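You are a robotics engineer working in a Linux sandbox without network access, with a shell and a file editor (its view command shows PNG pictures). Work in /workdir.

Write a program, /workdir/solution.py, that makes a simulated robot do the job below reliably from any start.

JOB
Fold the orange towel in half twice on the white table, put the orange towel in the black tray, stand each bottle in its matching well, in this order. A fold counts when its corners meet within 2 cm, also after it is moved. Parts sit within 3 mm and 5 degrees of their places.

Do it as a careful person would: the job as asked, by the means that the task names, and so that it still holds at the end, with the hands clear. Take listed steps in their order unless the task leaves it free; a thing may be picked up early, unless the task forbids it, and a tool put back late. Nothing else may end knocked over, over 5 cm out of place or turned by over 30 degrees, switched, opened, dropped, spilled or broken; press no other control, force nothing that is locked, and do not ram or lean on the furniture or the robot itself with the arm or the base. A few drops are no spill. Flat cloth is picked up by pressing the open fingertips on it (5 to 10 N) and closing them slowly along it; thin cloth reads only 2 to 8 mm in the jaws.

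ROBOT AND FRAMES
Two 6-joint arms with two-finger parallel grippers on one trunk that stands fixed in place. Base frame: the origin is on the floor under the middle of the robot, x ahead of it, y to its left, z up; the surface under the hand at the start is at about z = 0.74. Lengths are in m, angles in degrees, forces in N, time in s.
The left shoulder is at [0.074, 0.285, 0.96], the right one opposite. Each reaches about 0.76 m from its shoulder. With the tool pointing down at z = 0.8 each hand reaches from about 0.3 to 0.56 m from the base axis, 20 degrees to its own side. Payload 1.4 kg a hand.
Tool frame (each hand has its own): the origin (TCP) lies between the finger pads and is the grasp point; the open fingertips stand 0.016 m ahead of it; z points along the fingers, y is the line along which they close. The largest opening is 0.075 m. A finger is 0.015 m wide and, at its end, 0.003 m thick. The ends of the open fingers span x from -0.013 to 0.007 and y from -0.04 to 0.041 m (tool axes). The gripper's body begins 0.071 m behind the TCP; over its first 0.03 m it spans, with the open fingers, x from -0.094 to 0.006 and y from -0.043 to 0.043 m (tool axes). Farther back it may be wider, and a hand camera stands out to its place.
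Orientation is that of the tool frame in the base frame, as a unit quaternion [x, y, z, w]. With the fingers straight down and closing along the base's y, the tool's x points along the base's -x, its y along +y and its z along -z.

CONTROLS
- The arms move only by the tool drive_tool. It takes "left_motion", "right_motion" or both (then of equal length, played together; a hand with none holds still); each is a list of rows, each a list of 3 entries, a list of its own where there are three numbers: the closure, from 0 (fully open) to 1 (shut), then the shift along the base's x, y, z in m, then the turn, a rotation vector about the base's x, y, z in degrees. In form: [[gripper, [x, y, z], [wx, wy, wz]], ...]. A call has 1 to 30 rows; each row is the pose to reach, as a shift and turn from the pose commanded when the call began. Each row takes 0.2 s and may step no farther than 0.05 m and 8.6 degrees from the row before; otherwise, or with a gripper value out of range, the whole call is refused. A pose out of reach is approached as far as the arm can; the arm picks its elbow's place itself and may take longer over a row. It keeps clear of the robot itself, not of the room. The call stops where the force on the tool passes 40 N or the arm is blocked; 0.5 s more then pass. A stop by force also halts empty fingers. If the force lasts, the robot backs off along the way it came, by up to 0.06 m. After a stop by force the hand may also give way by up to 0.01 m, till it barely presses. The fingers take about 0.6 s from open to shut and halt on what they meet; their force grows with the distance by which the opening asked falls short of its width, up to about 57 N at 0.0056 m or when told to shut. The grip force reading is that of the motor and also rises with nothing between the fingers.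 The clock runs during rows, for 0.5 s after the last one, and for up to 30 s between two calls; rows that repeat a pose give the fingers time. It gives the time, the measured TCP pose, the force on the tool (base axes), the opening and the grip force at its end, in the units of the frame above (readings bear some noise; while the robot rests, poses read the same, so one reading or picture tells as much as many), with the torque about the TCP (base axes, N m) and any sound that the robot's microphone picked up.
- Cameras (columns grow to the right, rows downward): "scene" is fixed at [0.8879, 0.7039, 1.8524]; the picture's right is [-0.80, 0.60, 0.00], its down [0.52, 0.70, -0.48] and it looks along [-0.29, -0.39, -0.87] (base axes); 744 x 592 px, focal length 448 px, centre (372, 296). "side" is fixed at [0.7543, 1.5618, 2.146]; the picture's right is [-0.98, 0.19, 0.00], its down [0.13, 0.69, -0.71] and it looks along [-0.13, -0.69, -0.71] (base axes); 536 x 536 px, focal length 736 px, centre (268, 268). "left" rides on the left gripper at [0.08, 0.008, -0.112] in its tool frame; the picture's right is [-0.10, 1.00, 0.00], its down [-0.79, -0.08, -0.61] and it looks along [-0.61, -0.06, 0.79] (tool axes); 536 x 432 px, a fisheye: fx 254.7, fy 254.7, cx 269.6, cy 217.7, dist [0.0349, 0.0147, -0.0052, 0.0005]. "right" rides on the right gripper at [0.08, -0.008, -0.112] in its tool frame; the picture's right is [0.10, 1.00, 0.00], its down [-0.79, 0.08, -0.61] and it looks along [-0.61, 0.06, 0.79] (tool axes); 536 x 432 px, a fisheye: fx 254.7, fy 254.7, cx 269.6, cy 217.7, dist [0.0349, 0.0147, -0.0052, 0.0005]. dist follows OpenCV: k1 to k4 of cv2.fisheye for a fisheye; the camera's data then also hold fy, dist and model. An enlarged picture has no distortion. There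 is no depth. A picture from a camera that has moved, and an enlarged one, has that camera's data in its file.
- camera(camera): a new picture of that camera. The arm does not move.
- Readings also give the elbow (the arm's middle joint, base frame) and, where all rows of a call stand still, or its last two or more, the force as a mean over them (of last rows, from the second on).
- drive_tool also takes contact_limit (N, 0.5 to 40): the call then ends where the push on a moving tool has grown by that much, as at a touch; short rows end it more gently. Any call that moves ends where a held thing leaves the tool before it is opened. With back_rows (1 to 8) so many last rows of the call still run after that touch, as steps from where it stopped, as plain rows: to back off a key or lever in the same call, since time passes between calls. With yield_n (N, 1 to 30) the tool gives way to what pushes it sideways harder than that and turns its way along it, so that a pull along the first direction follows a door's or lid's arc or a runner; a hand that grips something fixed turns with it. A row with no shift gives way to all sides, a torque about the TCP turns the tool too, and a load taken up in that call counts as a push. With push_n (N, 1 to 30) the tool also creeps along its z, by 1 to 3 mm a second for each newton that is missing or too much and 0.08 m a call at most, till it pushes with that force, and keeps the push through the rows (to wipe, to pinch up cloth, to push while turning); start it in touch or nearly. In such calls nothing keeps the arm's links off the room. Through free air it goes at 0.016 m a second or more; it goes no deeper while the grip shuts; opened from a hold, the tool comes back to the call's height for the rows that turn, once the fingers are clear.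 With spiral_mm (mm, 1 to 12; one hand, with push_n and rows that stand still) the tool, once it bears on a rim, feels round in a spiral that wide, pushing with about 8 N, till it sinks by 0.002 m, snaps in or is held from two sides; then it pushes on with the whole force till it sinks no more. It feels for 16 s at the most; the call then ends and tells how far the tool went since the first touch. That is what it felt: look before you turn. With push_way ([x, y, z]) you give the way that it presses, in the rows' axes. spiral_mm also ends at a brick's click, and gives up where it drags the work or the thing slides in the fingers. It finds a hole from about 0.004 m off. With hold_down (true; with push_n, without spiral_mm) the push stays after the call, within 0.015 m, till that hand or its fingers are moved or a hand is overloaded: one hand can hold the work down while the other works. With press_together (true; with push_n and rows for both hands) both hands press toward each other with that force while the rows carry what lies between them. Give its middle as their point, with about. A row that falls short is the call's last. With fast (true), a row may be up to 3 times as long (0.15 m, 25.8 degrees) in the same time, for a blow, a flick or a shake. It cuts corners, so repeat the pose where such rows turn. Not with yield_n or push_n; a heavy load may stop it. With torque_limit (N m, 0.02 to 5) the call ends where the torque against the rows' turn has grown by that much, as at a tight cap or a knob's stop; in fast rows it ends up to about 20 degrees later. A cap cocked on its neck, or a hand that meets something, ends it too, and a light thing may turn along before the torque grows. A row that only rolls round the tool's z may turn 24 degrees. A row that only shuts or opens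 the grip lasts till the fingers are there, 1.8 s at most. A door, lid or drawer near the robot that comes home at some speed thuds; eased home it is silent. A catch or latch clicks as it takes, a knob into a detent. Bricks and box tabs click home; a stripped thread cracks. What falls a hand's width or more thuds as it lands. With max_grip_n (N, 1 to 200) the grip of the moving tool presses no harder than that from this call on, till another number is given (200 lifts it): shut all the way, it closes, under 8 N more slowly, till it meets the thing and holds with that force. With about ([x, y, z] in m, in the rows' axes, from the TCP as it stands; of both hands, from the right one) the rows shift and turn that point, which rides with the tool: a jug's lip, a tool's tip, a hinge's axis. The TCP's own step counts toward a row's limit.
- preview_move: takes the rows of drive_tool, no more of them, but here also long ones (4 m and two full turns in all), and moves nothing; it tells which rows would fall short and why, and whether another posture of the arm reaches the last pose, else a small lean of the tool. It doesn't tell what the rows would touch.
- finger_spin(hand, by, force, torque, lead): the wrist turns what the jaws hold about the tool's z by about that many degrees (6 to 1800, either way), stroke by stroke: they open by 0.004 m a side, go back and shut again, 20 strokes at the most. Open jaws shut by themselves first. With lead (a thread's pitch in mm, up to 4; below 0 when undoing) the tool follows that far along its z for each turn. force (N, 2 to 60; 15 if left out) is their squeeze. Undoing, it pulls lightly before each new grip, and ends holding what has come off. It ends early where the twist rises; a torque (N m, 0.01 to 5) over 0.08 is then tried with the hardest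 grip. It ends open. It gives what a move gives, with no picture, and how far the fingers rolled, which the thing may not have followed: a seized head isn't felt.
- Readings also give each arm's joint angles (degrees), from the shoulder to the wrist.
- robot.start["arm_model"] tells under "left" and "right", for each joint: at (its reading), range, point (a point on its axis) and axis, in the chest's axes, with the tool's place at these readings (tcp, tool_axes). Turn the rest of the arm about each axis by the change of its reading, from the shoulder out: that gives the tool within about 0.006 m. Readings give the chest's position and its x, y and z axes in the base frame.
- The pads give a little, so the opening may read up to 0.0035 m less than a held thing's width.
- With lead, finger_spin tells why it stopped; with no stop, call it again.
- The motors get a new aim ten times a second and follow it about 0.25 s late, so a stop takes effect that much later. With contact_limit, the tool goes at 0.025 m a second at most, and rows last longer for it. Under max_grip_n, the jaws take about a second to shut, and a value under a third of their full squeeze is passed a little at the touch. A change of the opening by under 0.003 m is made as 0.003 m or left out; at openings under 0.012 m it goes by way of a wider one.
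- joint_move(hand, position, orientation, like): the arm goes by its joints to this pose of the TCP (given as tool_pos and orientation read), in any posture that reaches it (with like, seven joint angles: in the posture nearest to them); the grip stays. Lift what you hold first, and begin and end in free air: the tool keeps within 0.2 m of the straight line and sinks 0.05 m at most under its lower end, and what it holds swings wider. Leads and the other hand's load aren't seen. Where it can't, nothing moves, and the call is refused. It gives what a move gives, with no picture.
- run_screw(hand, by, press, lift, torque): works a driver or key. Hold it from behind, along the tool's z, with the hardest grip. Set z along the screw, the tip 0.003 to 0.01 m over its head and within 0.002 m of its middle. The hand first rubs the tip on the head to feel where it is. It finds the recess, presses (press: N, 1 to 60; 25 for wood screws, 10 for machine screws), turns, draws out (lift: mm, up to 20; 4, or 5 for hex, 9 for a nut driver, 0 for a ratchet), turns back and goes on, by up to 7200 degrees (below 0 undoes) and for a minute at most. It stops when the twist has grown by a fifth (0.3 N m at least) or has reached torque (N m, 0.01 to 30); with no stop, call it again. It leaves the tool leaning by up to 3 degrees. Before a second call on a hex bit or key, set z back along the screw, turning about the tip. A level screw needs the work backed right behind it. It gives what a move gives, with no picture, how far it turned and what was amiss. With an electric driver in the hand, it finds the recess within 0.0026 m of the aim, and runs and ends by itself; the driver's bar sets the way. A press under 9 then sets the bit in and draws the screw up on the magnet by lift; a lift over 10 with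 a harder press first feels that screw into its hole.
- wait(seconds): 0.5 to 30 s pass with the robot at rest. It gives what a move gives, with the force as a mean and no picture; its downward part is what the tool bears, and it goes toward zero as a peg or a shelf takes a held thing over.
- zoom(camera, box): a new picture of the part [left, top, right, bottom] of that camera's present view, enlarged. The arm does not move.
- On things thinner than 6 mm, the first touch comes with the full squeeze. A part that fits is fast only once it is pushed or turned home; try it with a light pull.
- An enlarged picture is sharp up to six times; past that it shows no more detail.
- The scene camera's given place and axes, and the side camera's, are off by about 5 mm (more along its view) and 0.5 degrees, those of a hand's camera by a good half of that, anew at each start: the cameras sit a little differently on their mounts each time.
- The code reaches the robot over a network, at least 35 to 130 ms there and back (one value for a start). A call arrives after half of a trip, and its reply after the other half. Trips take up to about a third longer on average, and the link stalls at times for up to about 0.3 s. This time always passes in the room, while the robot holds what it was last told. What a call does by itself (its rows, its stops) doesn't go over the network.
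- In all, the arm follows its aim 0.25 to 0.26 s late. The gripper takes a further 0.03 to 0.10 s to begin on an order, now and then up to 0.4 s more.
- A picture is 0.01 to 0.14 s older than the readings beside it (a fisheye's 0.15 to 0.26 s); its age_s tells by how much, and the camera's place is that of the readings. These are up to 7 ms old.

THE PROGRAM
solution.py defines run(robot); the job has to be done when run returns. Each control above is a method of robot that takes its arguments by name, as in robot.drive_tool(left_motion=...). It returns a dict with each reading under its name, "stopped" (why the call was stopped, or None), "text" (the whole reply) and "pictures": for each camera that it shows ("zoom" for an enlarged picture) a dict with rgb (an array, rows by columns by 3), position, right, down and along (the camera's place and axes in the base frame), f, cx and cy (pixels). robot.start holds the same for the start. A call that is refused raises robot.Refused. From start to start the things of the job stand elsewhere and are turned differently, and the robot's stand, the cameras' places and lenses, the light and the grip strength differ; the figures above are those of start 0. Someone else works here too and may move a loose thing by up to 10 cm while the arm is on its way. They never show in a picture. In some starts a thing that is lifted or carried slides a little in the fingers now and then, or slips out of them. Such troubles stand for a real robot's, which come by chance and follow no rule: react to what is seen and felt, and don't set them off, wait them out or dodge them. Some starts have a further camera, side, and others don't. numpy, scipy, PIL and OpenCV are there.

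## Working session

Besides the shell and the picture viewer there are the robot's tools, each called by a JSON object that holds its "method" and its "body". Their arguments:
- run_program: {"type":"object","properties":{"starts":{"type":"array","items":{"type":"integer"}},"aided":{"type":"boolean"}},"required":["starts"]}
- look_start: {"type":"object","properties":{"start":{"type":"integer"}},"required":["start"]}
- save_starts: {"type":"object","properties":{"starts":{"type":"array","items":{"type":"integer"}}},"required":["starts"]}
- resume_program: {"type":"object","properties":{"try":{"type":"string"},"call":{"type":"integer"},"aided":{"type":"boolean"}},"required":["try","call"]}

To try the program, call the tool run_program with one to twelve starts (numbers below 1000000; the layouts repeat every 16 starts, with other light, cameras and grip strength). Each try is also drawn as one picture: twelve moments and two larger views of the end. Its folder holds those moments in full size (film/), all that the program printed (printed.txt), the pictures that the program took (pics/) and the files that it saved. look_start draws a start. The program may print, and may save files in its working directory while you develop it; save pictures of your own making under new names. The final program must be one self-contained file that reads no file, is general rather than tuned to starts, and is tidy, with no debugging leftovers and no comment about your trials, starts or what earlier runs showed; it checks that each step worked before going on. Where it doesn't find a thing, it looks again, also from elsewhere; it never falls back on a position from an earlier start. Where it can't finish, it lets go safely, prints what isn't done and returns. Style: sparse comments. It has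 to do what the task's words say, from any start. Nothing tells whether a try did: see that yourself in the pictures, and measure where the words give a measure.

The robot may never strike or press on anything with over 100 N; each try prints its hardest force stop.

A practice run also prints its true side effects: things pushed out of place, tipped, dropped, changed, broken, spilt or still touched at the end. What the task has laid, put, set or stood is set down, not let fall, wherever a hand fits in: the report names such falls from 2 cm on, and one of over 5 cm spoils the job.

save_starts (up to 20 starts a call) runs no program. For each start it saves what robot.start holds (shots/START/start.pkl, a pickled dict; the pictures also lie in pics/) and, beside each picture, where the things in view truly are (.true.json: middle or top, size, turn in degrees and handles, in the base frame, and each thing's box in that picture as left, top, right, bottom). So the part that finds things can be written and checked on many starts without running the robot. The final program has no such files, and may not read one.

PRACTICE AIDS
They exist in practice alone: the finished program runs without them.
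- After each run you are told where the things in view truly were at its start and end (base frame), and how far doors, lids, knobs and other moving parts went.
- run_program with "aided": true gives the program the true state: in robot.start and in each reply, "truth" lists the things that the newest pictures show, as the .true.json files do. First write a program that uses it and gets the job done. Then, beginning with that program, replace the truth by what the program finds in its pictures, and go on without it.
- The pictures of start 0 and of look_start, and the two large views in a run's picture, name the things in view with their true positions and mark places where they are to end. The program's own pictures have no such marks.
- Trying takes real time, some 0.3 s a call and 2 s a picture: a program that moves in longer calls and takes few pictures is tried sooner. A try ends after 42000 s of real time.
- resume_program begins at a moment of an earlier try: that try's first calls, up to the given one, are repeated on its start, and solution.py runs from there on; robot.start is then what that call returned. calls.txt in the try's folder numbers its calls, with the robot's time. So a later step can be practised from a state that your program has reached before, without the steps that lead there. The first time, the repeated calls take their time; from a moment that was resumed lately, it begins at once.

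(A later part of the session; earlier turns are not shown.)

View /tmp/m.png

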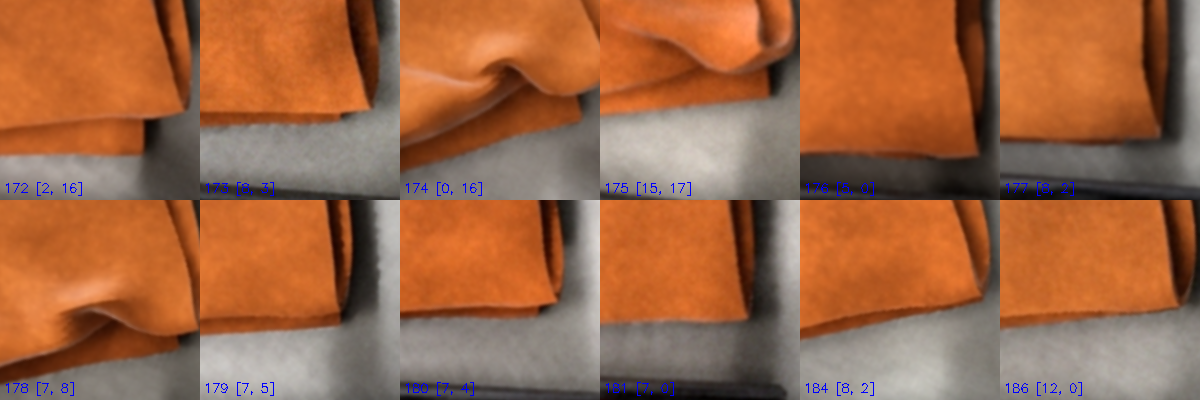

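```bash
cd /workdir && wc -l src/*.py && cat src/f_towel.py
```

```text
    95 src/a_geometry.py
   133 src/b_view.py
   244 src/c_things.py
   299 src/d_arm.py
   232 src/e_cloth.py
   495 src/f_towel.py
   411 src/g_bottles.py
    56 src/h_run.py
  1965 total
SLACK = [a + b for a in (0, 180) for b in range(-45, 46, 15)]
Hold = namedtuple('Hold', 'inset bite bank opening yaw tilt faces hem beyond')
HOLDS_BY_LAYERS = {1: (Hold(0.024, 0.022, 4, 0.068, 0, -20, ONE_LAYER, 0.039, (0.0025, -0.014)),
                       Hold(0.024, 0.022, 4, 0.068, 0, -20, ONE_LAYER, 0.039, (-0.004, -0.009))),
                   2: (Hold(0.02, 0.018, 22, 0.075, 0, 28, ROLLED, 0.0, (0.011, 0.0)),
                       Hold(0.03, 0.027, 12, 0.072, -180, 28, TWO_LAYERS, 0.05, (0.023, 0.004)))}


def carry(rig, paths, step):
    arrived = rig.together(paths, step)
    if any(arm.width < 0.001 for arm in paths):
        raise Setback('the towel left the fingers')
    if not arrived:
        raise Setback('the arms were held up')


class HeldEdge:
    """The near edge of the towel, held by its two corners and folded away from the robot.

    A loose corner is pinched up into a hem, which uses up some of its length and springs open when it is let go.
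    The first fold is laid a little to one side, as its outer layer loses length in the second.
    """

    def __init__(self, rig, tray, right, left, layers):
        self.rig, self.tray, self.layers, self.corners = rig, tray, layers, {rig.right: right, rig.left: left}
        self.sign, self.holds = {rig.right: 1, rig.left: -1}, dict(zip(self.corners, HOLDS_BY_LAYERS[layers]))
        self.across, self.thick = heading(left.tip - right.tip), 0.005 * layers - 0.001
        self.span, self.slack, self.inset, self.tilt, self.grips = SIDE / layers, 0.006, {}, {}, {}
        for arm, hold in self.holds.items():
            offset = hold.bite * way(self.across - 90) + self.sign[arm] * hold.inset * way(self.across)
            self.grips[arm] = offset, grip_rot(arm, self.corners[arm].tip + offset, self.across + hold.yaw, (0, -10, 10),
                                               leaning(self.across - 90, hold.bank), hold.tilt)
        self.reachable = all(rot is not None for _, rot in self.grips.values())

    def take(self):
        """Grips both corners, notes how far in from the sides the fingers have shut, and gives the edge's middle."""
        left, tips = self.rig.left, []
        left.travel(*left.eased(at(self.corners[left].tip + [0.02, 0.02], TABLE + 0.15), self.grips[left][1]))
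        for arm, corner in self.corners.items():
            tip, grip = scoop(arm, corner, *self.grips[arm], self.holds[arm].opening, corner_near, self.holds[arm].faces)
            self.tilt[arm] = math.degrees(math.asin(arm.rot[:2, 2] @ way(self.across + self.holds[arm].yaw)))
            self.inset[arm] = (grip - tip + self.grips[arm][0]) / 2 @ way(self.across) * self.sign[arm] - 0.002
            tips.append(tip)
        if self.layers == 2:
            self.span = (tips[1] - tips[0]) @ way(self.across)
        LOG('insets', list(self.inset.values()), dist(*tips), self.across, list(self.tilt.values()))
        LOG('snap', self.rig, at(sum(tips) / 2, 0.77), 0.04 + self.span / 2)
        return sum(tips) / 2

    def pose(self, arm, lower, short, height, bank, across):
        """The pose that holds a corner so far short of its lower one, and so high."""
        hold, ahead = self.holds[arm], way(across - 90)
        flap = at((SIDE / 2 - short) * ahead, height)
        point = at(lower - SIDE / 2 * ahead + self.sign[arm] * self.inset[arm] * way(across), arm.floor) + flap - hold.hem * unit(flap)
        return arm.eased(point, leaning(across - 90, bank) @ tool_rot(across + hold.yaw, self.tilt[arm]))

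    def move(self, legs, step=0.03):
        carry(self.rig, {arm: [leg[arm] for leg in legs] for arm in self.sign}, step)

    def sweep(self, middle, *legs, across=90):
        """Moves the edge through legs of (short, height, bank), as measured from the middle of the far edge."""
        self.move([{arm: self.pose(arm, middle - sign * (self.span - self.slack) / 2 * way(across), *leg, across)
                    for arm, sign in self.sign.items()} for leg in legs])

    def lower_corners(self, middle):
        """The free corners as each hand sees its own, and the heading of their edge; None if they lie badly."""
        lower = {}
        for arm, sign in self.sign.items():
            guess, out = middle - [0, sign * self.span / 2], way(-45 * sign)
            shape = Shape.find(arm.look(), guess, 0.15, arm.floor + self.thick)
            good = [c.tip for c in (shape.corners + [shape.extreme(out)] if shape else [])
                    if (c.clean > 0.4 or self.layers > 1) and c.out @ out > 0.85 and dist(c.tip, guess) < 0.08]
            LOG('lower', arm.hand, guess, shape and [(c.tip, c.clean) for c in shape.corners if dist(c.tip, guess) < 0.09])
            if not good:
                return None
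            lower[arm] = max(good, key=lambda tip: tip @ out)
        edge = lower[self.rig.left] - lower[self.rig.right]
        LOG('edge', np.linalg.norm(edge), heading(edge))
        return (lower, heading(edge)) if abs(np.linalg.norm(edge) - self.span) < 0.02 * self.layers and abs(heading(edge) - 90) < 10 * self.layers else None

    def land(self, lower, across):
        """Sets the held corners down on the free ones, along a path that brings the fold no farther than its place."""
        sag, ahead = {arm: np.zeros(3) for arm in lower}, way(across - 90)

        def over(short, height):
            slack = np.array([0, max(0, self.span - dist(*lower.values()))]) / 2
            return {arm: self.pose(arm, tip + (self.holds[arm].beyond - self.sign[arm] * slack) @ way([across - 90, across]) + sag[arm][:2],
                                   short, height + 1.5 * self.thick + sag[arm][2], -30, across) for arm, tip in lower.items()}

        for legs in ([(0.085, 0.104)], [(0.064, 0.099), (0.043, 0.069), (0.03, 0.044)]):
            self.move([over(*leg) for leg in legs], 0.015)
            sag = {arm: arm.aim - arm.pos for arm in lower}
        for arm, sign in self.sign.items():
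            view = self.tray.hide_wells(arm.look()) if arm is self.rig.right else arm.look()
            seen = corner_near(view, lower[arm], way(across - 90 - 45 * sign), arm.floor + self.holds[arm].faces, 0.025)
            LOG('lower', arm.hand, None if seen is None else 1000 * (seen - lower[arm]), 1000 * (arm.aim - arm.pos))
            lower[arm] = lower[arm] if seen is None else seen
        self.move([over(0.019, 0.024), over(0.011, 0.012)], 0.01)
        LOG('tips', [(1000 * (arm.tips - at(tip, arm.floor)), round(arm.width, 4), round(math.degrees(math.asin(arm.rot[:2, 2] @ ahead))), round(self.tilt[arm])) for arm, tip in lower.items()])
        LOG('snap', self.rig, at(sum(lower.values()) / 2 - 0.08 * ahead, 0.77), 0.05 + self.span / 2)
        self.unroll({arm: tip + sag[arm][:2] for arm, tip in lower.items() if self.holds[arm].hem}, across, sag)
        for arm in lower:
            if not self.holds[arm].hem:
                arm.open(0.018 + self.thick, 4)
                arm.follow([arm.eased(arm.aim + at(out * ahead, rise), arm.aim_rot, about=np.zeros(3))
                            for out, rise in ((0.019, 0.012), (0.026, 0.06))], 0.02)
        LOG('snap', self.rig, at(sum(lower.values()) / 2 - 0.08 * ahead, 0.77), 0.05 + self.span / 2)

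    def unroll(self, lower, across, sag):
        """Lets go so that the nearer finger flips the hem open."""
        ahead, width = way(across - 90), 0.04

        def pose(arm, short, height):
            hold = self.holds[arm]
            rot, inward = tool_rot(across + hold.yaw, self.tilt[arm]), hold.beyond[1] + self.sign[arm] * self.inset[arm]
            point = at(lower[arm] - short * ahead + inward * way(across), arm.floor + 0.01 * (self.layers - 1) + height + sag[arm][2])
            return arm.eased(point, rot, about=TIPS - np.sign(rot[:2, 1] @ ahead) * np.array([0, width / 2, 0]))

        LOG('side', self.rig)
        for arm in lower:
            arm.grip = np.linspace(1, closure(width), 6)
        self.rig.play({arm: arm.steps([pose(arm, 0.066, 0.018)], count=4) + [pose(arm, 0.066, 0.018)] * 3 for arm in lower}, max_grip_n=200)
        LOG('side', self.rig)
        legs = (0.058, 0.019), (0.043, 0.026), (0.025, 0.031), (0.005, 0.031), (0.0, 0.06)
        self.rig.together({arm: [pose(arm, *leg) for leg in legs] for arm in lower}, 0.01)
        LOG('side', self.rig)

    def smooth(self, lower, across):
        """Strokes out the kinks that the fingers have left in the corners."""
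        top = 2 * self.thick
        legs = [(0.045, top + 0.06), (0.045, top + 0.01), (0.012, top + 0.005), (0.012, top / 2 - 0.012), (0.012, top / 2 - 0.012), (0.012, top + 0.1)]
        for arm in lower:
            arm.grip = 1.0
        self.rig.together({arm: [arm.eased(at(tip + np.array([-short, 0.02 * self.sign[arm]]) @ way([across - 90, across]), arm.floor + height),
                                           tool_rot(across + self.holds[arm].yaw, self.tilt[arm])) for short, height in legs]
                           for arm, tip in lower.items()}, 0.015)
        for arm in lower:
            arm.grip = 0.0
        LOG('side', self.rig)

    def shake_out(self, end):
        """Hangs the towel up and lays it down again, brushing the table so that the far edge trails."""
        self.sweep(end, (0.05, 0.28, 0), (-0.05, 0.385, 0))
        self.rig.wait()
        LOG('snap', self.rig, at(end, 0.93), 0.28)
        LOG('hands', [1000 * arm.tips for arm in self.sign])
        self.sweep(end, (-0.03, 0.352, 0), (0.06, 0.338, 0), (0.095, 0.3, 0), (0.135, 0.25, 0))

    def fold(self, end):
        """Draws the towel in till the middle of its far edge lies here, and folds the near half onto the far one."""
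        self.sweep(self.take() + SIDE * way(self.across - 90), (SIDE - 0.015, 0.06, 15), across=self.across)
        self.sweep(end, (0.15, 0.16, 12), (0.165, 0.24, 5))
        for attempt in range(3 if self.layers == 1 else 1):
            if attempt:
                self.shake_out(end)
            LOG('snap', self.rig, at(end - [0.08, 0], 0.83), 0.1 + self.span / 2)
            self.sweep(end, (0.175, 0.185, 0), (0.125, 0.128, -15) if self.layers == 1 else (0.112, 0.116, -15))
            lower = self.lower_corners(end)
            if lower:
                self.land(*lower)
                self.smooth(*lower)
                return lower
        raise Setback('the towel did not lie down straight')


class TowelJob:
    """Spreads the towel beside the tray, folds it twice and lays it in the tray."""

    def __init__(self, rig, tray):
        self.rig, self.tray, self.table = rig, tray, Table(tray)
        self.brink = self.table.low[0] + 0.025
        self.low = np.array([max(self.brink + 0.04, 0.31), tray.middle[1] + TRAY_HALF[1] + 0.05])
        self.least = np.array([max(self.brink + 0.01, 0.26), self.low[1] - 0.035])
        self.middle, self.folds, self.doubled, self.hoists, self.loose = self.low + SIDE / 2, 0, False, 0, 45

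    def survey(self, half=0.2):
        """Looks at the towel from above; again if it was seen only in part or at a slant, or not at all."""
        shape, points = None, self.middle + box_rim(np.array([half, half]), 3)
        for shift in ([0, 0], [0.15, 0], [0, 0.2], [0, -0.25], [0.2, 0.2]):
            view, first = self.rig.left.overlook(at(points, TABLE)), shape is None
            shape = Shape.find(view, points.mean(0), table=self.table) or shape
            if shape is None:
                points = self.low + SIDE / 2 + shift + box_rim(np.array([0.2, 0.2]), 3)
            elif first and shape.area > 0.75 * SIDE ** 2 and any(c.clean < 0.3 and shape.masked(c.tip) for c in shape.quad.values()):
                points = np.concatenate([tip + box_rim(np.array([0.02, 0.02]), 1) for tip in shape.oblong()[0]])
            elif first and (shape.hidden.mean() > 0.15 or shape.hidden[shape.rim[:, 0] < shape.middle[0]].any()
                            or shape.area < 0.065 and dist(view.pos[:2], shape.middle) > 0.16):
                points = (shape.rim + unit(shape.rim - shape.middle) * (0.06 * shape.hidden[:, None] + 0.01))[::15]
            else:
                break
        if shape is None:
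            raise Setback('the towel is not to be seen')
        self.middle = shape.middle
        LOG('shape', shape)
        return shape

    def ready(self, shape):
        """Whether the towel lies flat with its near corners where the hands can take them."""
        right, left, base = shape.quad['NR'], shape.quad['NL'], self.rig.right.kin.base
        return (shape.flat and abs(heading(left.tip - right.tip) - 90) < 22 and right.tip[1] > self.low[1] - 0.042
                and min(right.tip[0], left.tip[0]) > max(self.brink, 0.275)
                and dist(right.tip, base) < 0.572 and HeldEdge(self.rig, self.tray, right, left, 1).reachable)

    def tip_rot(self, corner):
        """How the left hand takes the towel at a point of its rim; None where it can't, as beside the tray or over the table's edge."""
        if corner.tip[0] > max(self.brink - 0.005, 0.22) and self.tray.gap(corner.tip - 0.02 * corner.out) > 0.03:
            return grip_rot(self.rig.left, corner.tip, heading(corner.out), SLACK)

    def unfurling(self, shape, pulled):
        """Corners worth dragging while the towel is rumpled, each with its goal, the best first."""
        corners = dict(shape.quad, L=shape.extreme(way(90)))
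        goals = {'NR': [0, 0.035], 'NL': [0.02, 0.51], 'FL': [0.36, 0.5], 'FR': [SIDE + 0.03, 0.02], 'L': [0.28, 0.52]}
        if not pulled and shape.area < 0.5 * SIDE ** 2:
            wishes = [('L', 0.1)]
        elif corners['NR'].clean < 0.3:
            wishes = [('FL', 0.09), ('NR', 0.05)]
        elif corners['NL'].clean < 0.3:
            wishes = [('NR', 0.14), ('FR', 0.09), ('NL', 0.06)]
        else:
            wishes = [('NR', 0.06), ('FR', 0.09), ('NL', 0.12)]
        spent = pulled[-2:] if set(pulled[-2:]) in ({'NR', 'FL'}, {'NL', 'FR'}) else pulled[-1:]
        for name, least in wishes + [(name, 0.04) for name in ('FL', 'FR', 'NR', 'NL', 'L')]:
            corner, goal = corners[name], self.low + goals[name]
            if name not in spent and dist(goal, corner.tip) > least and unit(goal - corner.tip) @ corner.out > -0.2:
                yield name, corner, goal

    def tautening(self, shape, pulled, choosy):
        """As unfurling, for a towel that is nearly flat; it is drawn only about along a diagonal, as any other pull pleats it."""
        corners, pulls = shape.quad, []
        across = dict(zip(corners, np.roll([c.tip for c in corners.values()], 2, 0)))
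        lacks = {name: SIDE * 2 ** 0.5 - 0.015 - dist(c.tip, across[name]) for name, c in corners.items()}
        for name, corner in corners.items():
            if corner.clean > 0.25 and not (choosy and (name in pulled[-1:] or not shape.flat and lacks[name] < max(lacks.values()) - 0.008)):
< truncated lines 244-257 >
...hind."""
        nearly = shape.area > 0.78 * SIDE ** 2 and sum(c.clean > 0.25 for c in shape.quad.values()) > 1
        pulls = self.tautening(shape, pulled, True) + self.tautening(shape, pulled, False) if nearly else []
        for name, corner, goal in itertools.chain(pulls, self.unfurling(shape, pulled)):
            if (goal > self.least).all() and self.tip_rot(corner) is not None:
                LOG('pull', (0.0, name, corner, self.within_reach(goal)))
                return name, corner, self.within_reach(goal)
        return 'C', Corner(shape.middle, way(0), 0.0, 180.0), self.low + SIDE / 2

    def drag(self, corner, goal, misses):
        arm, rot = self.rig.left, self.tip_rot(corner)
        inset, *how = (0.015, 0.06, tip_near, 0.007) if corner.clean > 0.6 and not misses else (0.03 + 0.01 * min(misses, 3), 0.07, None, 1)
        pinch(arm, corner, -corner.out * inset, rot, *how)
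        yaw = heading(-rot[:, 0])
        spin = np.clip(wrap(heading(goal - self.low - SIDE / 2) - heading(corner.out)), -45, 45)
        spin = wrap(np.clip(wrap(yaw + spin - arm.radial(goal)), -90, 90) + arm.radial(goal) - yaw)
        start, end = arm.tips[:2], goal - way(heading(corner.out) + spin) * inset
        path = [arm.eased(at(start + (end - start) * t, arm.floor + 0.03), turn(UP, spin * t) @ rot) for t in (0.25, 0.5, 0.75, 1)]
        arm.follow(path + [arm.eased(at(end, arm.floor + 0.012), path[-1][1])], 0.03)
        let_go(arm)

    def untuck(self, shape, name):
        """Lifts an edge beyond a corner that is turned under, so that this falls out, and sets it down with the corner trailing."""
        arm, opposite, ends = self.rig.left, shape.neighbour(name, 2), [shape.neighbour(name, k) for k in (1, 3)]
        missing = sum(ends) - opposite
        gone = shape.nearest(missing) - missing
        for end in sorted(ends, key=lambda end: -unit(end - missing) @ gone):
            back = unit(end - missing)
            hang = float(np.clip(2 * gone @ back + 0.025, 0.08, 0.15))
            edge = Corner(shape.nearest(missing + (hang + 0.02) * back), unit(end - opposite), 0.0, 180.0)
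            rot = self.tip_rot(edge)
            if rot is not None:
                break
        LOG('pull', (0.0, 'untuck', edge, missing))
        grip = pinch(arm, edge, -0.018 * edge.out, rot, 0.055, None, 1)[1]
        legs = (-0.2, 0.1, 0.5), (-0.5, 0.3, 1.1), (-0.5, 0.3, 1.1), (-0.3, 0.42, 0.8), (0, 0.53, 0.5), (0.22, 0.6, 0.17)
        arm.follow([arm.eased(at(grip + hang * (far * back - inward * edge.out), arm.floor + hang * height), rot) for far, inward, height in legs], 0.02)
        LOG('snap', self.rig, at(grip, 0.78), 0.17)
        let_go(arm)
        corner = self.survey().corner(heading(0.6 * edge.out - back))
        LOG('pull', (0.0, 'freed', corner, missing))
        self.drag(corner._replace(clean=1.0), self.within_reach(missing + 0.03 * unit(missing - opposite)), 0)

    def hoist(self, shape):
        """Hangs the towel from a point of its rim, so that its layers fall apart, and lays it down trailing."""
        arm = self.rig.left
        corners = [shape.extreme(way(out)) for out in np.roll((225, 135, 315, 45), -self.hoists)]
        corners = [corner for corner in corners if self.tip_rot(corner) is not None]
        corner = (corners or [Corner(shape.middle, way(0), 0.0, 180.0)])[0]
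        self.hoists += 1
        LOG('pull', (0.0, 'hoist', corner, self.low))
        pinch(arm, corner, -0.025 * corner.out, self.tip_rot(corner), 0.07, None, 1)
        rot, legs = arm.aim_rot, [(0.12, 0.2, 0.3), (0.25, 0.27, 0.47), (0.25, 0.27, 0.47)]
        carry(self.rig, {arm: [arm.eased(at(self.low + leg[:2], TABLE + leg[2]), rot) for leg in legs]}, 0.035)
        LOG('snap', self.rig, at(self.low + [0.25, 0.27], 0.98), 0.3)
        legs = [(0.23, 0.26, 0.39), (0.16, 0.2, 0.27), (0.08, 0.12, 0.13), (0.03, 0.06, 0.035), (0.02, 0.05, 0.015)]
        arm.follow([arm.eased(at(self.low + leg[:2], arm.floor + leg[2]), rot) for leg in legs], 0.03)
        let_go(arm)
        self.middle = self.low + 0.18

    @staticmethod
    def tucked(streak):
        """The corner that has stayed short of its place through these pulls and shapes, though drawn taut twice, or None."""
        short = {name: min((sum(max(shape.lack(name, k), 0) for k in (1, 2, 3)) for _, shape in streak), default=0) for name in DIAGONALS}
        name = max(short, key=short.get)
        taut = sum(wrap(DIAGONALS.get(pull, 0) - DIAGONALS[name], 180) == 0 for pull, _ in streak)
        return name if short[name] > 0.055 and taut > 1 else None

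    def spread(self):
        pulled, streak, misses, rumpled = [], [], 0, 0
        for _ in range(50):
            shape = self.survey(0.21 if pulled or self.hoists else 0.15)
            if self.ready(shape):
                return shape.quad['NR'], shape.quad['NL']
            if not misses:
                streak = streak + [(pulled and pulled[-1] or 'C', shape)] if shape.area > 0.75 * SIDE ** 2 and not shape.flat else []
            rumpled = (rumpled + 1) * (shape.area < 0.72 * SIDE ** 2)
            name, corner, goal = self.next_pull(shape, pulled)
            tucked = self.tucked(streak)
            try:
                if self.doubled or rumpled > 9:
                    self.hoist(shape)
                    self.doubled, pulled, rumpled = False, [], 0
                elif tucked:
                    pulled, streak = pulled + ['C'], []
                    self.untuck(shape, tucked)
                else:
                    self.drag(corner, goal, misses)
                    pulled.append(name)
                misses = 0
            except Setback as setback:
                LOG('setback', setback)
                let_go(self.rig.left)
                pulled, misses = pulled + [name] * (misses > 0), misses + 1
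        raise Setback('the towel would not lie flat')

    def fold_across(self):
        right, left = self.spread()
        LOG('stage', 'fold1')
        self.fold(HeldEdge(self.rig, self.tray, right, left, 1), max(self.brink + 0.17, 0.42))

    def fold(self, edge, far):
        end = np.array([far, self.low[1] + edge.span / 2])
        corners, across = edge.fold(end)
        self.rig.right.park()
        for arm, tip in corners.items():
            view = self.rig.left.peer(tip)
            LOG('peer', view, tip, across - 90 - 45 * edge.sign[arm], edge.layers, self.rig.left.floor)
        self.middle = end - [SIDE / 4, 0]

    def measure(self):
        """The outline and its rectangle, if the towel lies as it should after the folds so far."""
        shape = self.survey(SIDE / self.folds / 3 + 0.05)
        box, full = shape.oblong()
        size = sorted([dist(box[0], box[1]), dist(box[0], box[3])])
        self.along = wrap(heading(max(box[1] - box[0], box[3] - box[0], key=np.linalg.norm)) + 45, 180) - 45
        LOG('oblong', size, full, heading(box[1] - box[0]))
        LOG('snap', self.rig, at(shape.middle, 0.75), SIDE / self.folds * 0.65)
        whole = [full > 0.8 and abs(size[0] - SIDE / 2) < 0.035 and abs(size[1] - long) < 0.025 + long / 12 for long in (SIDE, SIDE / 2)]
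        if not whole[self.folds - 1]:
            self.folds, self.doubled = whole[0] + 2 * whole[1], not any(whole) and shape.area < 0.65 * SIDE ** 2
            raise Setback('the fold came out crooked')
        return shape, box

    def slide(self, arm, start, goal, spin, yaws=range(-120, 121, 10)):
        """Presses the open fingers on the middle of the folded towel and moves it along, turning it by spin."""
        yaw = min(yaws, key=lambda a: max(abs(a - arm.radial(start)), abs(a + spin - arm.radial(goal(1)))))
        pose = lambda xy, z, share: arm.eased(at(xy, z), tool_rot(yaw + spin * share), 22)
        arm.travel(*pose(start, TABLE + 0.06, 0), MAX_OPEN)
        sag = (arm.aim - arm.pos)[:2]
        arm.follow([pose(start + sag, z, 0) for z in (TABLE + 0.035, TABLE - 0.006)], 0.008)
        LOG('press', 1000 * (arm.tips - at(start, TABLE)), rig_force(arm))
        shares = np.linspace(0, 1, 5 + int(abs(spin) / 6))[1:]
        arm.follow([pose(start + (goal(t) - start) * min(1, 2 * t) + sag, TABLE - 0.006, t) for t in shares], 0.015)
        arm.shift(UP * 0.06)
        self.middle = goal(1)

    def swivel(self, box):
        """Turns the strip till it points away from the robot."""
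        along = self.along
        goal = lambda t: np.array([0.355 + SIDE / 2, self.low[1] + np.abs(way(along * (1 - t))) @ [SIDE / 4, SIDE / 2 + 0.02]])
        self.slide(self.rig.left, box.mean(0), goal, -along - np.clip(along / 4, -9, 9), along + np.array([-270, -90, 90, 270]))

    def fold_along(self):
        for _ in range(4):
            shape, box = self.measure()
            across = heading(box[1] - box[0])
            if dist(box[0], box[1]) < dist(box[0], box[3]) and abs(across - 90) < 15 and box[:2, 0].min() > 0.32:
                edge = HeldEdge(self.rig, self.tray, shape.extreme(way(across + 135)), shape.extreme(way(across + 45)), 2)
                if edge.reachable:
                    LOG('stage', 'take2')
                    return self.fold(edge, max(self.brink + 0.15, 0.41))
            self.swivel(box)
        raise Setback('the strip could not be turned')

    def line_up(self, place):
        """Brings the folded towel to a place with its last fold towards the tray, and gives the middle of that fold.

        It is turned close by, where the hand stands upright and both fingers bear on it.
        """
        wanted, pivot = heading(self.tray.rot[:, 0]) + 135, np.array([max(self.brink + 0.14, 0.37), self.low[1] + 0.115])
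        for left in range(6, -1, -1):
            shape, box = self.measure()
            LOG('order')
            middle = box.mean(0)
            self.loose = heading(max(box - middle, key=lambda v: v @ way(self.loose)))
            spin = wrap(wanted - self.loose)
            LOG('loose', self.loose, spin)
            if abs(spin) < 8 and dist(middle, place) < 0.02 or not left:
                return Corner(shape.nearest(box[[0, 3]].mean(0)), unit(box[0] - box[1]), 0.0, 180.0)
            goal = pivot if abs(spin) > 25 else place + 0.006 * unit(place - middle)
            step = spin / math.ceil(abs(spin) / 115 + 1e-6)
            self.slide(self.rig.left, middle, lambda t: goal, step + np.clip(step / 4, -9, 9))
            self.loose += 0.9 * step

    def stow(self):
        """Takes the towel by its last fold and draws it low over the wells into the tray.

        The hand grips banked and then rights itself: the slack that this gives the upper layers keeps them from shifting.
        """
        arm, edge = self.rig.right, self.line_up(self.tray.place(0.005, TRAY_HALF[1] + 0.06 + SIDE / 4)[:2])
        self.rig.left.park()
        self.tray = find_tray(arm, self.tray)
        inward, into, offset = heading(-edge.out), heading(self.tray.rot[:, 1]), -0.024 * edge.out
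        rot = grip_rot(arm, edge.tip + offset, inward - 90, bank=leaning(inward, 33), least=0)
        start = (at(scoop(arm, edge, offset, rot, MAX_OPEN, edge_near, ROLLED + 0.003)[1], 0) - self.tray.middle) @ self.tray.rot[:, 1]
        pose = lambda y, z, bank: arm.eased(at(self.tray.place(0.005, y), arm.floor + z), leaning(into, bank) @ tool_rot(into - 90))
        end = BAY - SIDE / 4 + 0.026
        LOG('snap', self.rig, at(arm.tips[:2] + [0, 0.06], 0.76), 0.14)
        carry(self.rig, {arm: [pose(start - 0.005, 0.035, 10), pose(0.18, 0.066, -10), pose(0.125, 0.068, -20), pose(0.07, 0.066, -20)]}, 0.02)
        LOG('bank', round(math.degrees(math.asin(arm.rot[1, 2]))), round(1000 * (arm.tips[2] - TABLE)))
        LOG('snap', self.rig, at(arm.tips[:2] + [0, 0.06], 0.78), 0.16)
        self.middle = self.tray.middle[:2]
        carry(self.rig, {arm: [pose(0.04, 0.05, -20), pose(0, 0.03, -20), pose(-0.05, 0.022, -20), pose(end, 0.02, -20), pose(end, 0.014, 0)]}, 0.02)
        LOG('snap', self.rig, at(arm.tips[:2] + [0, 0.06], 0.76), 0.16)
        arm.grip = np.linspace(1, closure(0.045), 6)
        arm.follow([pose(end, 0.014, 0)] * 7 + [pose(end - 0.004, 0.035, 0), pose(end - 0.004, 0.08, 0), pose(end + 0.02, 0.16, 0)], 0.015, max_grip_n=200)

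    def settle(self):
        """Checks that the towel lies within the tray's walls, and slides it there if it does not."""
        arm = self.rig.right
        for left in (2, 1, 0):
            self.tray = find_tray(arm, self.tray)
            shape, bay = Shape.find(arm.look(), self.tray.middle, 0.35, TABLE + RIM, self.table), self.tray.place(0, BAY)[:2]
            LOG('snap', self.rig, self.tray.place(0, BAY), 0.16)
            if shape is None or self.tray.gap(shape.middle) > 0.03:
                self.folds, self.middle = 2, self.low + SIDE / 2 if shape is None else shape.middle
                raise Setback('the towel is not in the tray')
            local = (shape.rim - bay) @ self.tray.rot[:2, :2]
            LOG('stowed', 1000 * local.min(0), 1000 * local.max(0), shape.area / SIDE ** 2, shape.oblong()[1])
            if (np.abs(local) < BAY_HALF + 0.008).all():
                return
            start = bay + np.clip(shape.middle - bay, -0.06, 0.06)
            if left:
                self.slide(arm, start, lambda t: start + bay - shape.middle, 0)
        raise Setback('the towel hangs out of the tray')

    def lay_off(self):
        """Frees both hands after a setback; what they still hold is drawn out along the table, not dropped."""
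        rig = self.rig
        for arm in (rig.right, rig.left):
            if arm.grip < 0.9 or arm.width < 0.001:
                let_go(arm)
                arm.park()
        homes = {rig.right: self.low, rig.left: self.low + [0, SIDE / (1 + self.folds)]}
        holding = [arm for arm in homes if arm.grip > 0.9]
        if holding and self.folds < 2:
            legs = [(0.2, 0.3), (0.17, 0.17), (0, 0.06), (0, 0.015)] if max(arm.pos[2] for arm in holding) > TABLE + 0.1 else [(0, 0.015)]
            rig.together({arm: [arm.eased(at(homes[arm] + [x, 0], arm.floor + z), arm.aim_rot) for x, z in legs] for arm in holding})
        for arm in holding:
            arm.follow([(arm.aim + UP * (arm.floor + 0.02 + RIM * (self.tray.gap(arm.tips) < 0.02) - arm.tips[2]), arm.aim_rot)], 0.02)
            let_go(arm)
            arm.park()

    def work(self):
        """Folds and stows the towel, going back a step where one has failed; tells whether it lies in the tray."""
        for _ in range(6):
            try:
                for self.folds, step in list(enumerate((self.fold_across, self.fold_along, self.stow, self.settle)))[self.folds:]:
                    LOG('stage', step.__name__)
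                    step()
                return True
            except Setback as setback:
                LOG('setback', setback)
                self.lay_off()
                if self.folds == 2 and self.tray.gap(self.middle) < 0.03:
                    self.folds = 3
        return False
```

```bash
cd /workdir && cat src/e_cloth.py
```

```text
Corner = namedtuple('Corner', 'tip out clean opening')
DIAGONALS = {'NR': 225, 'NL': 135, 'FL': 45, 'FR': 315}
ONE_LAYER, TWO_LAYERS, ROLLED = np.array([[0.001, 0.005], [0.002, 0.008], [0.005, 0.01]])


class Shape:
    """The outline of the towel as it lies, running anticlockwise, and its corners."""
    STEP = 0.002

    def __init__(self, rim, hidden, area):
        self.rim, self.hidden, self.area = rim, hidden, area
        self.middle = (rim.min(0) + rim.max(0)) / 2
        self.corners = self._corners()

    @classmethod
    def find(cls, view, middle, half=0.42, z=TABLE + 0.005, table=None):
        cell = half / 220
        grid = at(lattice(middle[:2] - half, middle[:2] + half, cell), z)
        seen = (view.sample(view.clear, grid) > 0.5).astype(np.uint8)
        seen[[0, -1]], seen[:, [0, -1]] = 0, 0
        if table:
            seen[~table.holds(grid, -0.03)] = 0
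        cloth = cv2.GaussianBlur(view.sample(view.tint('orange'), grid), (0, 0), 1.0) * seen > 0.5
        rims = cv2.findContours(cloth.astype(np.uint8), cv2.RETR_EXTERNAL, cv2.CHAIN_APPROX_NONE)[0]
        rim = max(rims, key=cv2.contourArea, default=None)
        if rim is None or cv2.contourArea(rim) < 400:
            return None
        cols, rows = rim[::-1, 0].T
        points, hidden = grid[rows, cols, :2], cv2.erode(seen, np.ones((5, 5), np.uint8))[rows, cols] == 0
        points = (np.roll(points, 1, 0) + points + np.roll(points, -1, 0)) / 3
        run = np.concatenate([[0], np.cumsum(np.linalg.norm(np.diff(points, axis=0), axis=1))])
        even = np.stack([np.interp(np.arange(0, run[-1], cls.STEP), run, c) for c in (*points.T, hidden)], -1)
        return cls(even[:, :2], even[:, 2] > 0, cv2.contourArea(rim) * cell ** 2)

    def _corners(self):
        n = len(self.rim)
        back, ahead = (unit(np.roll(self.rim, k, 0) - self.rim) for k in (10, -10))
        bend = np.degrees(np.arctan2(back[:, 1] * ahead[:, 0] - back[:, 0] * ahead[:, 1], (back * ahead).sum(1))) % 360
        corners = []
        for i in np.flatnonzero((bend < 150) & (bend <= np.min([np.roll(bend, k) for k in range(-10, 11)], 0))):
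            if self.hidden[np.arange(i - 6, i + 7) % n].any():
                continue
            arms, rough = [], 0.0
            for side in (-1, 1):
                index = (i + side * np.arange(3, 26)) % n
                points = self.rim[index[~self.hidden[index]]]
                arms.append(unit(points[len(points) // 2:].mean(0) - points[:len(points) // 2].mean(0)))
                rough = max(rough, np.abs((points - points.mean(0)) @ [-arms[-1][1], arms[-1][0]]).max())
            opening = (heading(arms[0]) - heading(arms[1])) % 360
            clean = ramp(abs(opening - 88), 32, 10) * ramp(rough, 0.005, 0.0018)
            corners.append(Corner(self.rim[i], -way(heading(arms[1]) + opening / 2), float(clean), opening))
        return [corner for corner in corners if corner.opening < 160]

    def nearest(self, point):
        return self.rim[np.linalg.norm(self.rim - point, axis=1).argmin()]

    def masked(self, point):
        return (np.linalg.norm(self.rim[self.hidden] - point, axis=1) < 0.05).any()

    def extreme(self, out):
        """The part of the outline that lies farthest in one direction, as a corner."""
        reach = np.where(self.hidden, -9, self.rim @ out)
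        return Corner(self.rim[reach > reach.max() - 0.003].mean(0), out, 0.0, 170.0)

    def corner(self, toward):
        """What serves best as the corner that points about this way."""
        out = way(toward)
        return max(self.corners + [self.extreme(out)],
                   key=lambda c: c.clean + 0.4 * ramp(c.opening, 150, 100) + 0.8 * c.out @ out + 10 * c.tip @ out)

    def quad(self):
        return {name: self.corner(out) for name, out in DIAGONALS.items()}

    def neighbour(self, name, steps):
        """The tip of the corner that comes so many steps after this one."""
        names = list(DIAGONALS)
        return self.quad[names[names.index(name) + steps - 4]].tip

    def lack(self, name, steps):
        return SIDE * (1, 2 ** 0.5)[steps == 2] - dist(self.quad[name].tip, self.neighbour(name, steps))

    @property
    def flat(self):
        """Whether it shows four square corners a full side apart, with straight edges between them."""
        corners = list(self.quad.values())
        return all(a.clean > 0.25 and abs(dist(a.tip, b.tip) - SIDE) < 0.033 and self.strays(b.tip, a.tip) < 0.017
                   for a, b in zip(corners, corners[1:] + corners[:1]))

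    def oblong(self):
        """The corners of the least rectangle round it, near right, near left, far left, far right, and how full that is."""
        middle, size, spin = cv2.minAreaRect(self.rim.astype(np.float32))
        box = cv2.boxPoints((middle, size, spin)).astype(float)
        return np.array([box[(box @ way(out)).argmax()] for out in (225, 135, 45, 315)]), self.area / (size[0] * size[1])

    def strays(self, a, b):
        """How far the outline departs from the straight line, on its way from one point to another."""
        i, j = (np.linalg.norm(self.rim - p, axis=1).argmin() for p in (a, b))
        index = np.arange(i, i + (j - i) % len(self.rim) + 1) % len(self.rim)
        return np.abs((self.rim[index] - a) @ way(heading(b - a) + 90))[~self.hidden[index]].max(initial=0)


def tip_near(view, guess, out, z, radius, band=1.0):
    """The outermost bit of towel around a point, or None where the towel does not end there; z gives its lower and upper face."""
    grid = lattice(guess - radius, guess + radius, 0.001)
    around = (np.linalg.norm(grid - guess, axis=-1) < radius) & (np.abs((grid - guess) @ [-out[1], out[0]]) < band)
    cloth = np.all([view.sample(view.tint('orange'), at(grid, level)) > 0.5 for level in z], 0) & around
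    count, labels, stats, _ = cv2.connectedComponentsWithStats(cv2.morphologyEx(cloth.astype(np.uint8), cv2.MORPH_OPEN, np.ones((3, 3), np.uint8)))
    if count < 2 or stats[1:, cv2.CC_STAT_AREA].max() < 30:
        return None
    points = grid[labels == 1 + stats[1:, cv2.CC_STAT_AREA].argmax()]
    reach = points @ out
    tip = points[reach > reach.max() - 0.0012].mean(0)
    return tip if dist(tip, guess) < radius - 0.004 and view.sample(view.clear, at([tip + 0.004 * out], z[1]))[0] > 0.5 else None


def edge_near(view, guess, out, z, radius):
    """Where the towel ends on the line through a point."""
    seen = tip_near(view, guess, out, z, radius, 0.004)
    return None if seen is None else guess + out * ((seen - guess) @ out)


def corner_near(view, guess, out, z, radius):
    """Where the outermost edges of a corner would meet, whichever layer they belong to."""
    guess = tip_near(view, guess, out, z, radius)
    if guess is None:
        return None
    sides = way(heading(out) + np.array([45, -45]))
    edges = [edge_near(view, guess - 0.022 * other, side, z, 0.025) for side, other in (sides, sides[::-1])]
    return guess + sum(side * ((edge - guess) @ side) for side, edge in zip(sides, edges) if edge is not None)


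def ledge(view, tip, side, other, z):
    """How far the top layer's edge lies in from the outline on one side of a corner; an edge is sharper than a wrinkle."""
    depths, rows = np.arange(0, 0.04, 0.0005), np.arange(0.016, 0.036, 0.001)
    light, sharp = np.log(view.rgb[..., 0] + 0.05), 0
    for slope in np.arange(-0.5, 0.51, 0.05):
        line = tip - rows[:, None, None] * (other + slope * side) - (depths[:, None] - 0.022 * slope) * side
        near, far = (view.sample(light, at(line - gap * side, z)) - view.sample(light, at(line + gap * side, z)) for gap in (0.0012, 0.0036))
        sharp = np.maximum(sharp, np.percentile(near - far / 3, 25, axis=0))
    return depths[sharp > 0.07].max(initial=0.0015) - 0.0015


def grip_rot(arm, point, yaw, slack=(0,), bank=np.eye(3), least=-20):
    """A turn of the hand that reaches the table here and closes about across yaw, or None."""
    best = (-1e9, None)
    for off, tilt in itertools.product(slack, range(least, 43, 4)):
        rot = bank @ tool_rot(yaw + off, tilt)
        margin = min(arm.margin(at(point, z) - rot @ TIPS, rot) for z in (TABLE - 0.012, TABLE + 0.05))
        score = min(margin, 25) - 0.1 * abs(tilt) - 0.1 * abs(wrap(off, 180)) - 0.01 * abs(wrap(yaw + off - arm.radial(point)))
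        best = max(best, (score, rot, margin), key=lambda b: b[0])
    return best[1] if best[2] > 14 else None


def pinch(arm, corner, offset, rot, width, locate, within=0.003, faces=ONE_LAYER):
    """Presses the open fingertips down at an offset from a corner of the towel and shuts them along the table.

    Gives the corner and where the fingers met. The corner is measured anew close by, unless it is too ragged for that (locate is None).
    """
    if rot is None:
        raise Setback('the towel is out of reach')
    drop = abs(rot[2, 1]) * width / 2
    pose = lambda xy, z: (at(xy, z + drop + abs(rot[2, 0]) * TIP_HALF) - rot @ TIPS, rot)
    hover = corner.tip + offset - 0.015 * rot[:2, 0]
    arm.travel(*arm.eased(at(hover, TABLE + 0.1), rot), width)
    arm.follow([arm.eased(at(hover, TABLE + 0.05 + drop), rot, 12)], 0.03)
    view = arm.look()
    seen = locate and locate(view, corner.tip, corner.out, arm.floor + faces, 0.045)
    tip = corner.tip if seen is None else seen
    beyond, *inside = view.sample(view.tint('orange'), at(tip - corner.out * np.array([[-0.035], [0.02], [0.04], [0.06]]), TABLE))
    if max(inside) < 0.5 or locate and beyond > 0.5:
        raise Setback('the towel is not where it was')
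    LOG('hover', arm.hand, 1000 * (tip - corner.tip))
    give = float(np.clip(0.06 * dist(tip, arm.kin.base) ** 2, 0.005, 0.012))
    aim, deep = tip + offset + (arm.aim - arm.pos)[:2], np.clip(arm.floor, TABLE - 0.003, TABLE + 0.003) - give - 0.001
    for attempt in range(4):
        arm.follow([pose(aim, deep + 0.04)], 0.02)
        arm.follow([pose(aim, deep)], 0.008)
        view = locate and arm.look()
        if abs(arm.lowest - TABLE) > 0.025:
            raise Setback('the hand did not get down to the table')
        arm.floor = arm.lowest
        seen = locate and locate(view, tip, corner.out, arm.floor + faces, 0.03)
        tip = tip if seen is None else seen
        miss = tip + offset - arm.tips[:2]
        LOG('touch', arm.hand, 'floor', arm.floor, 'miss', 1000 * miss, seen is None, rig_force(arm))
        if attempt == 3 or np.linalg.norm(miss) < within and arm.floor - deep > give / 2:
            break
        aim, deep = aim + miss, min(arm.floor - give, TABLE)
        arm.shift(UP * (arm.floor + 0.025 - deep))
    wanted = 8 if drop < 0.003 else 3
    if arm.force[2] > wanted + 5:
        deep = max(deep, arm.floor - max(0.003, (arm.floor - deep) * (wanted + 3) / arm.force[2]))
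    for _ in range(3):
        if arm.force[2] > wanted:
            break
        deep, before = deep - 0.004, arm.floor
        arm.follow([pose(aim, deep)])
        arm.floor = arm.lowest
        if before - arm.floor < 0.0015:
            break
    shut = arm.shut_along([pose(aim, deep - drop * ramp(row, 0.5, 10)) for row in range(1, 14)], 3, max_grip_n=40)
    grip = arm.tips[:2]
    LOG('shut', arm.hand, 1000 * (arm.tips - at(tip + offset, arm.floor)), rig_force(arm))
    arm.follow([pose(aim, arm.floor + 0.025 - drop)], 0.02)
    LOG('held', arm.hand, arm.width)
    if not shut or arm.width < 0.001:
        raise Setback('the fingers did not catch the towel')
    return tip, grip


def scoop(arm, corner, offset, rot, width, locate, faces):
    """A pinch with a banked hand, tried up to three times, each a little otherwise."""
    if rot is None:
        raise Setback('the towel is out of reach')
    closing = rot[:2, 1] * math.copysign(1, rot[:2, 1] @ offset)
    for left, deeper, bank in ((2, 0, 0), (1, 0.003, -2), (0, 0, 2)):
        try:
            return pinch(arm, corner, offset + deeper * closing, leaning(heading(closing), bank) @ rot, width, locate, faces=faces)
        except Setback as setback:
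            LOG('setback', setback)
            let_go(arm)
            if not left:
                raise


def let_go(arm, width=0.04, back=np.zeros(2)):
    arm.open(width, max_grip_n=200)
    arm.shift(at(back, 0.015))
    arm.travel(*arm.eased(at(arm.tips, TABLE + 0.12), arm.aim_rot))
```

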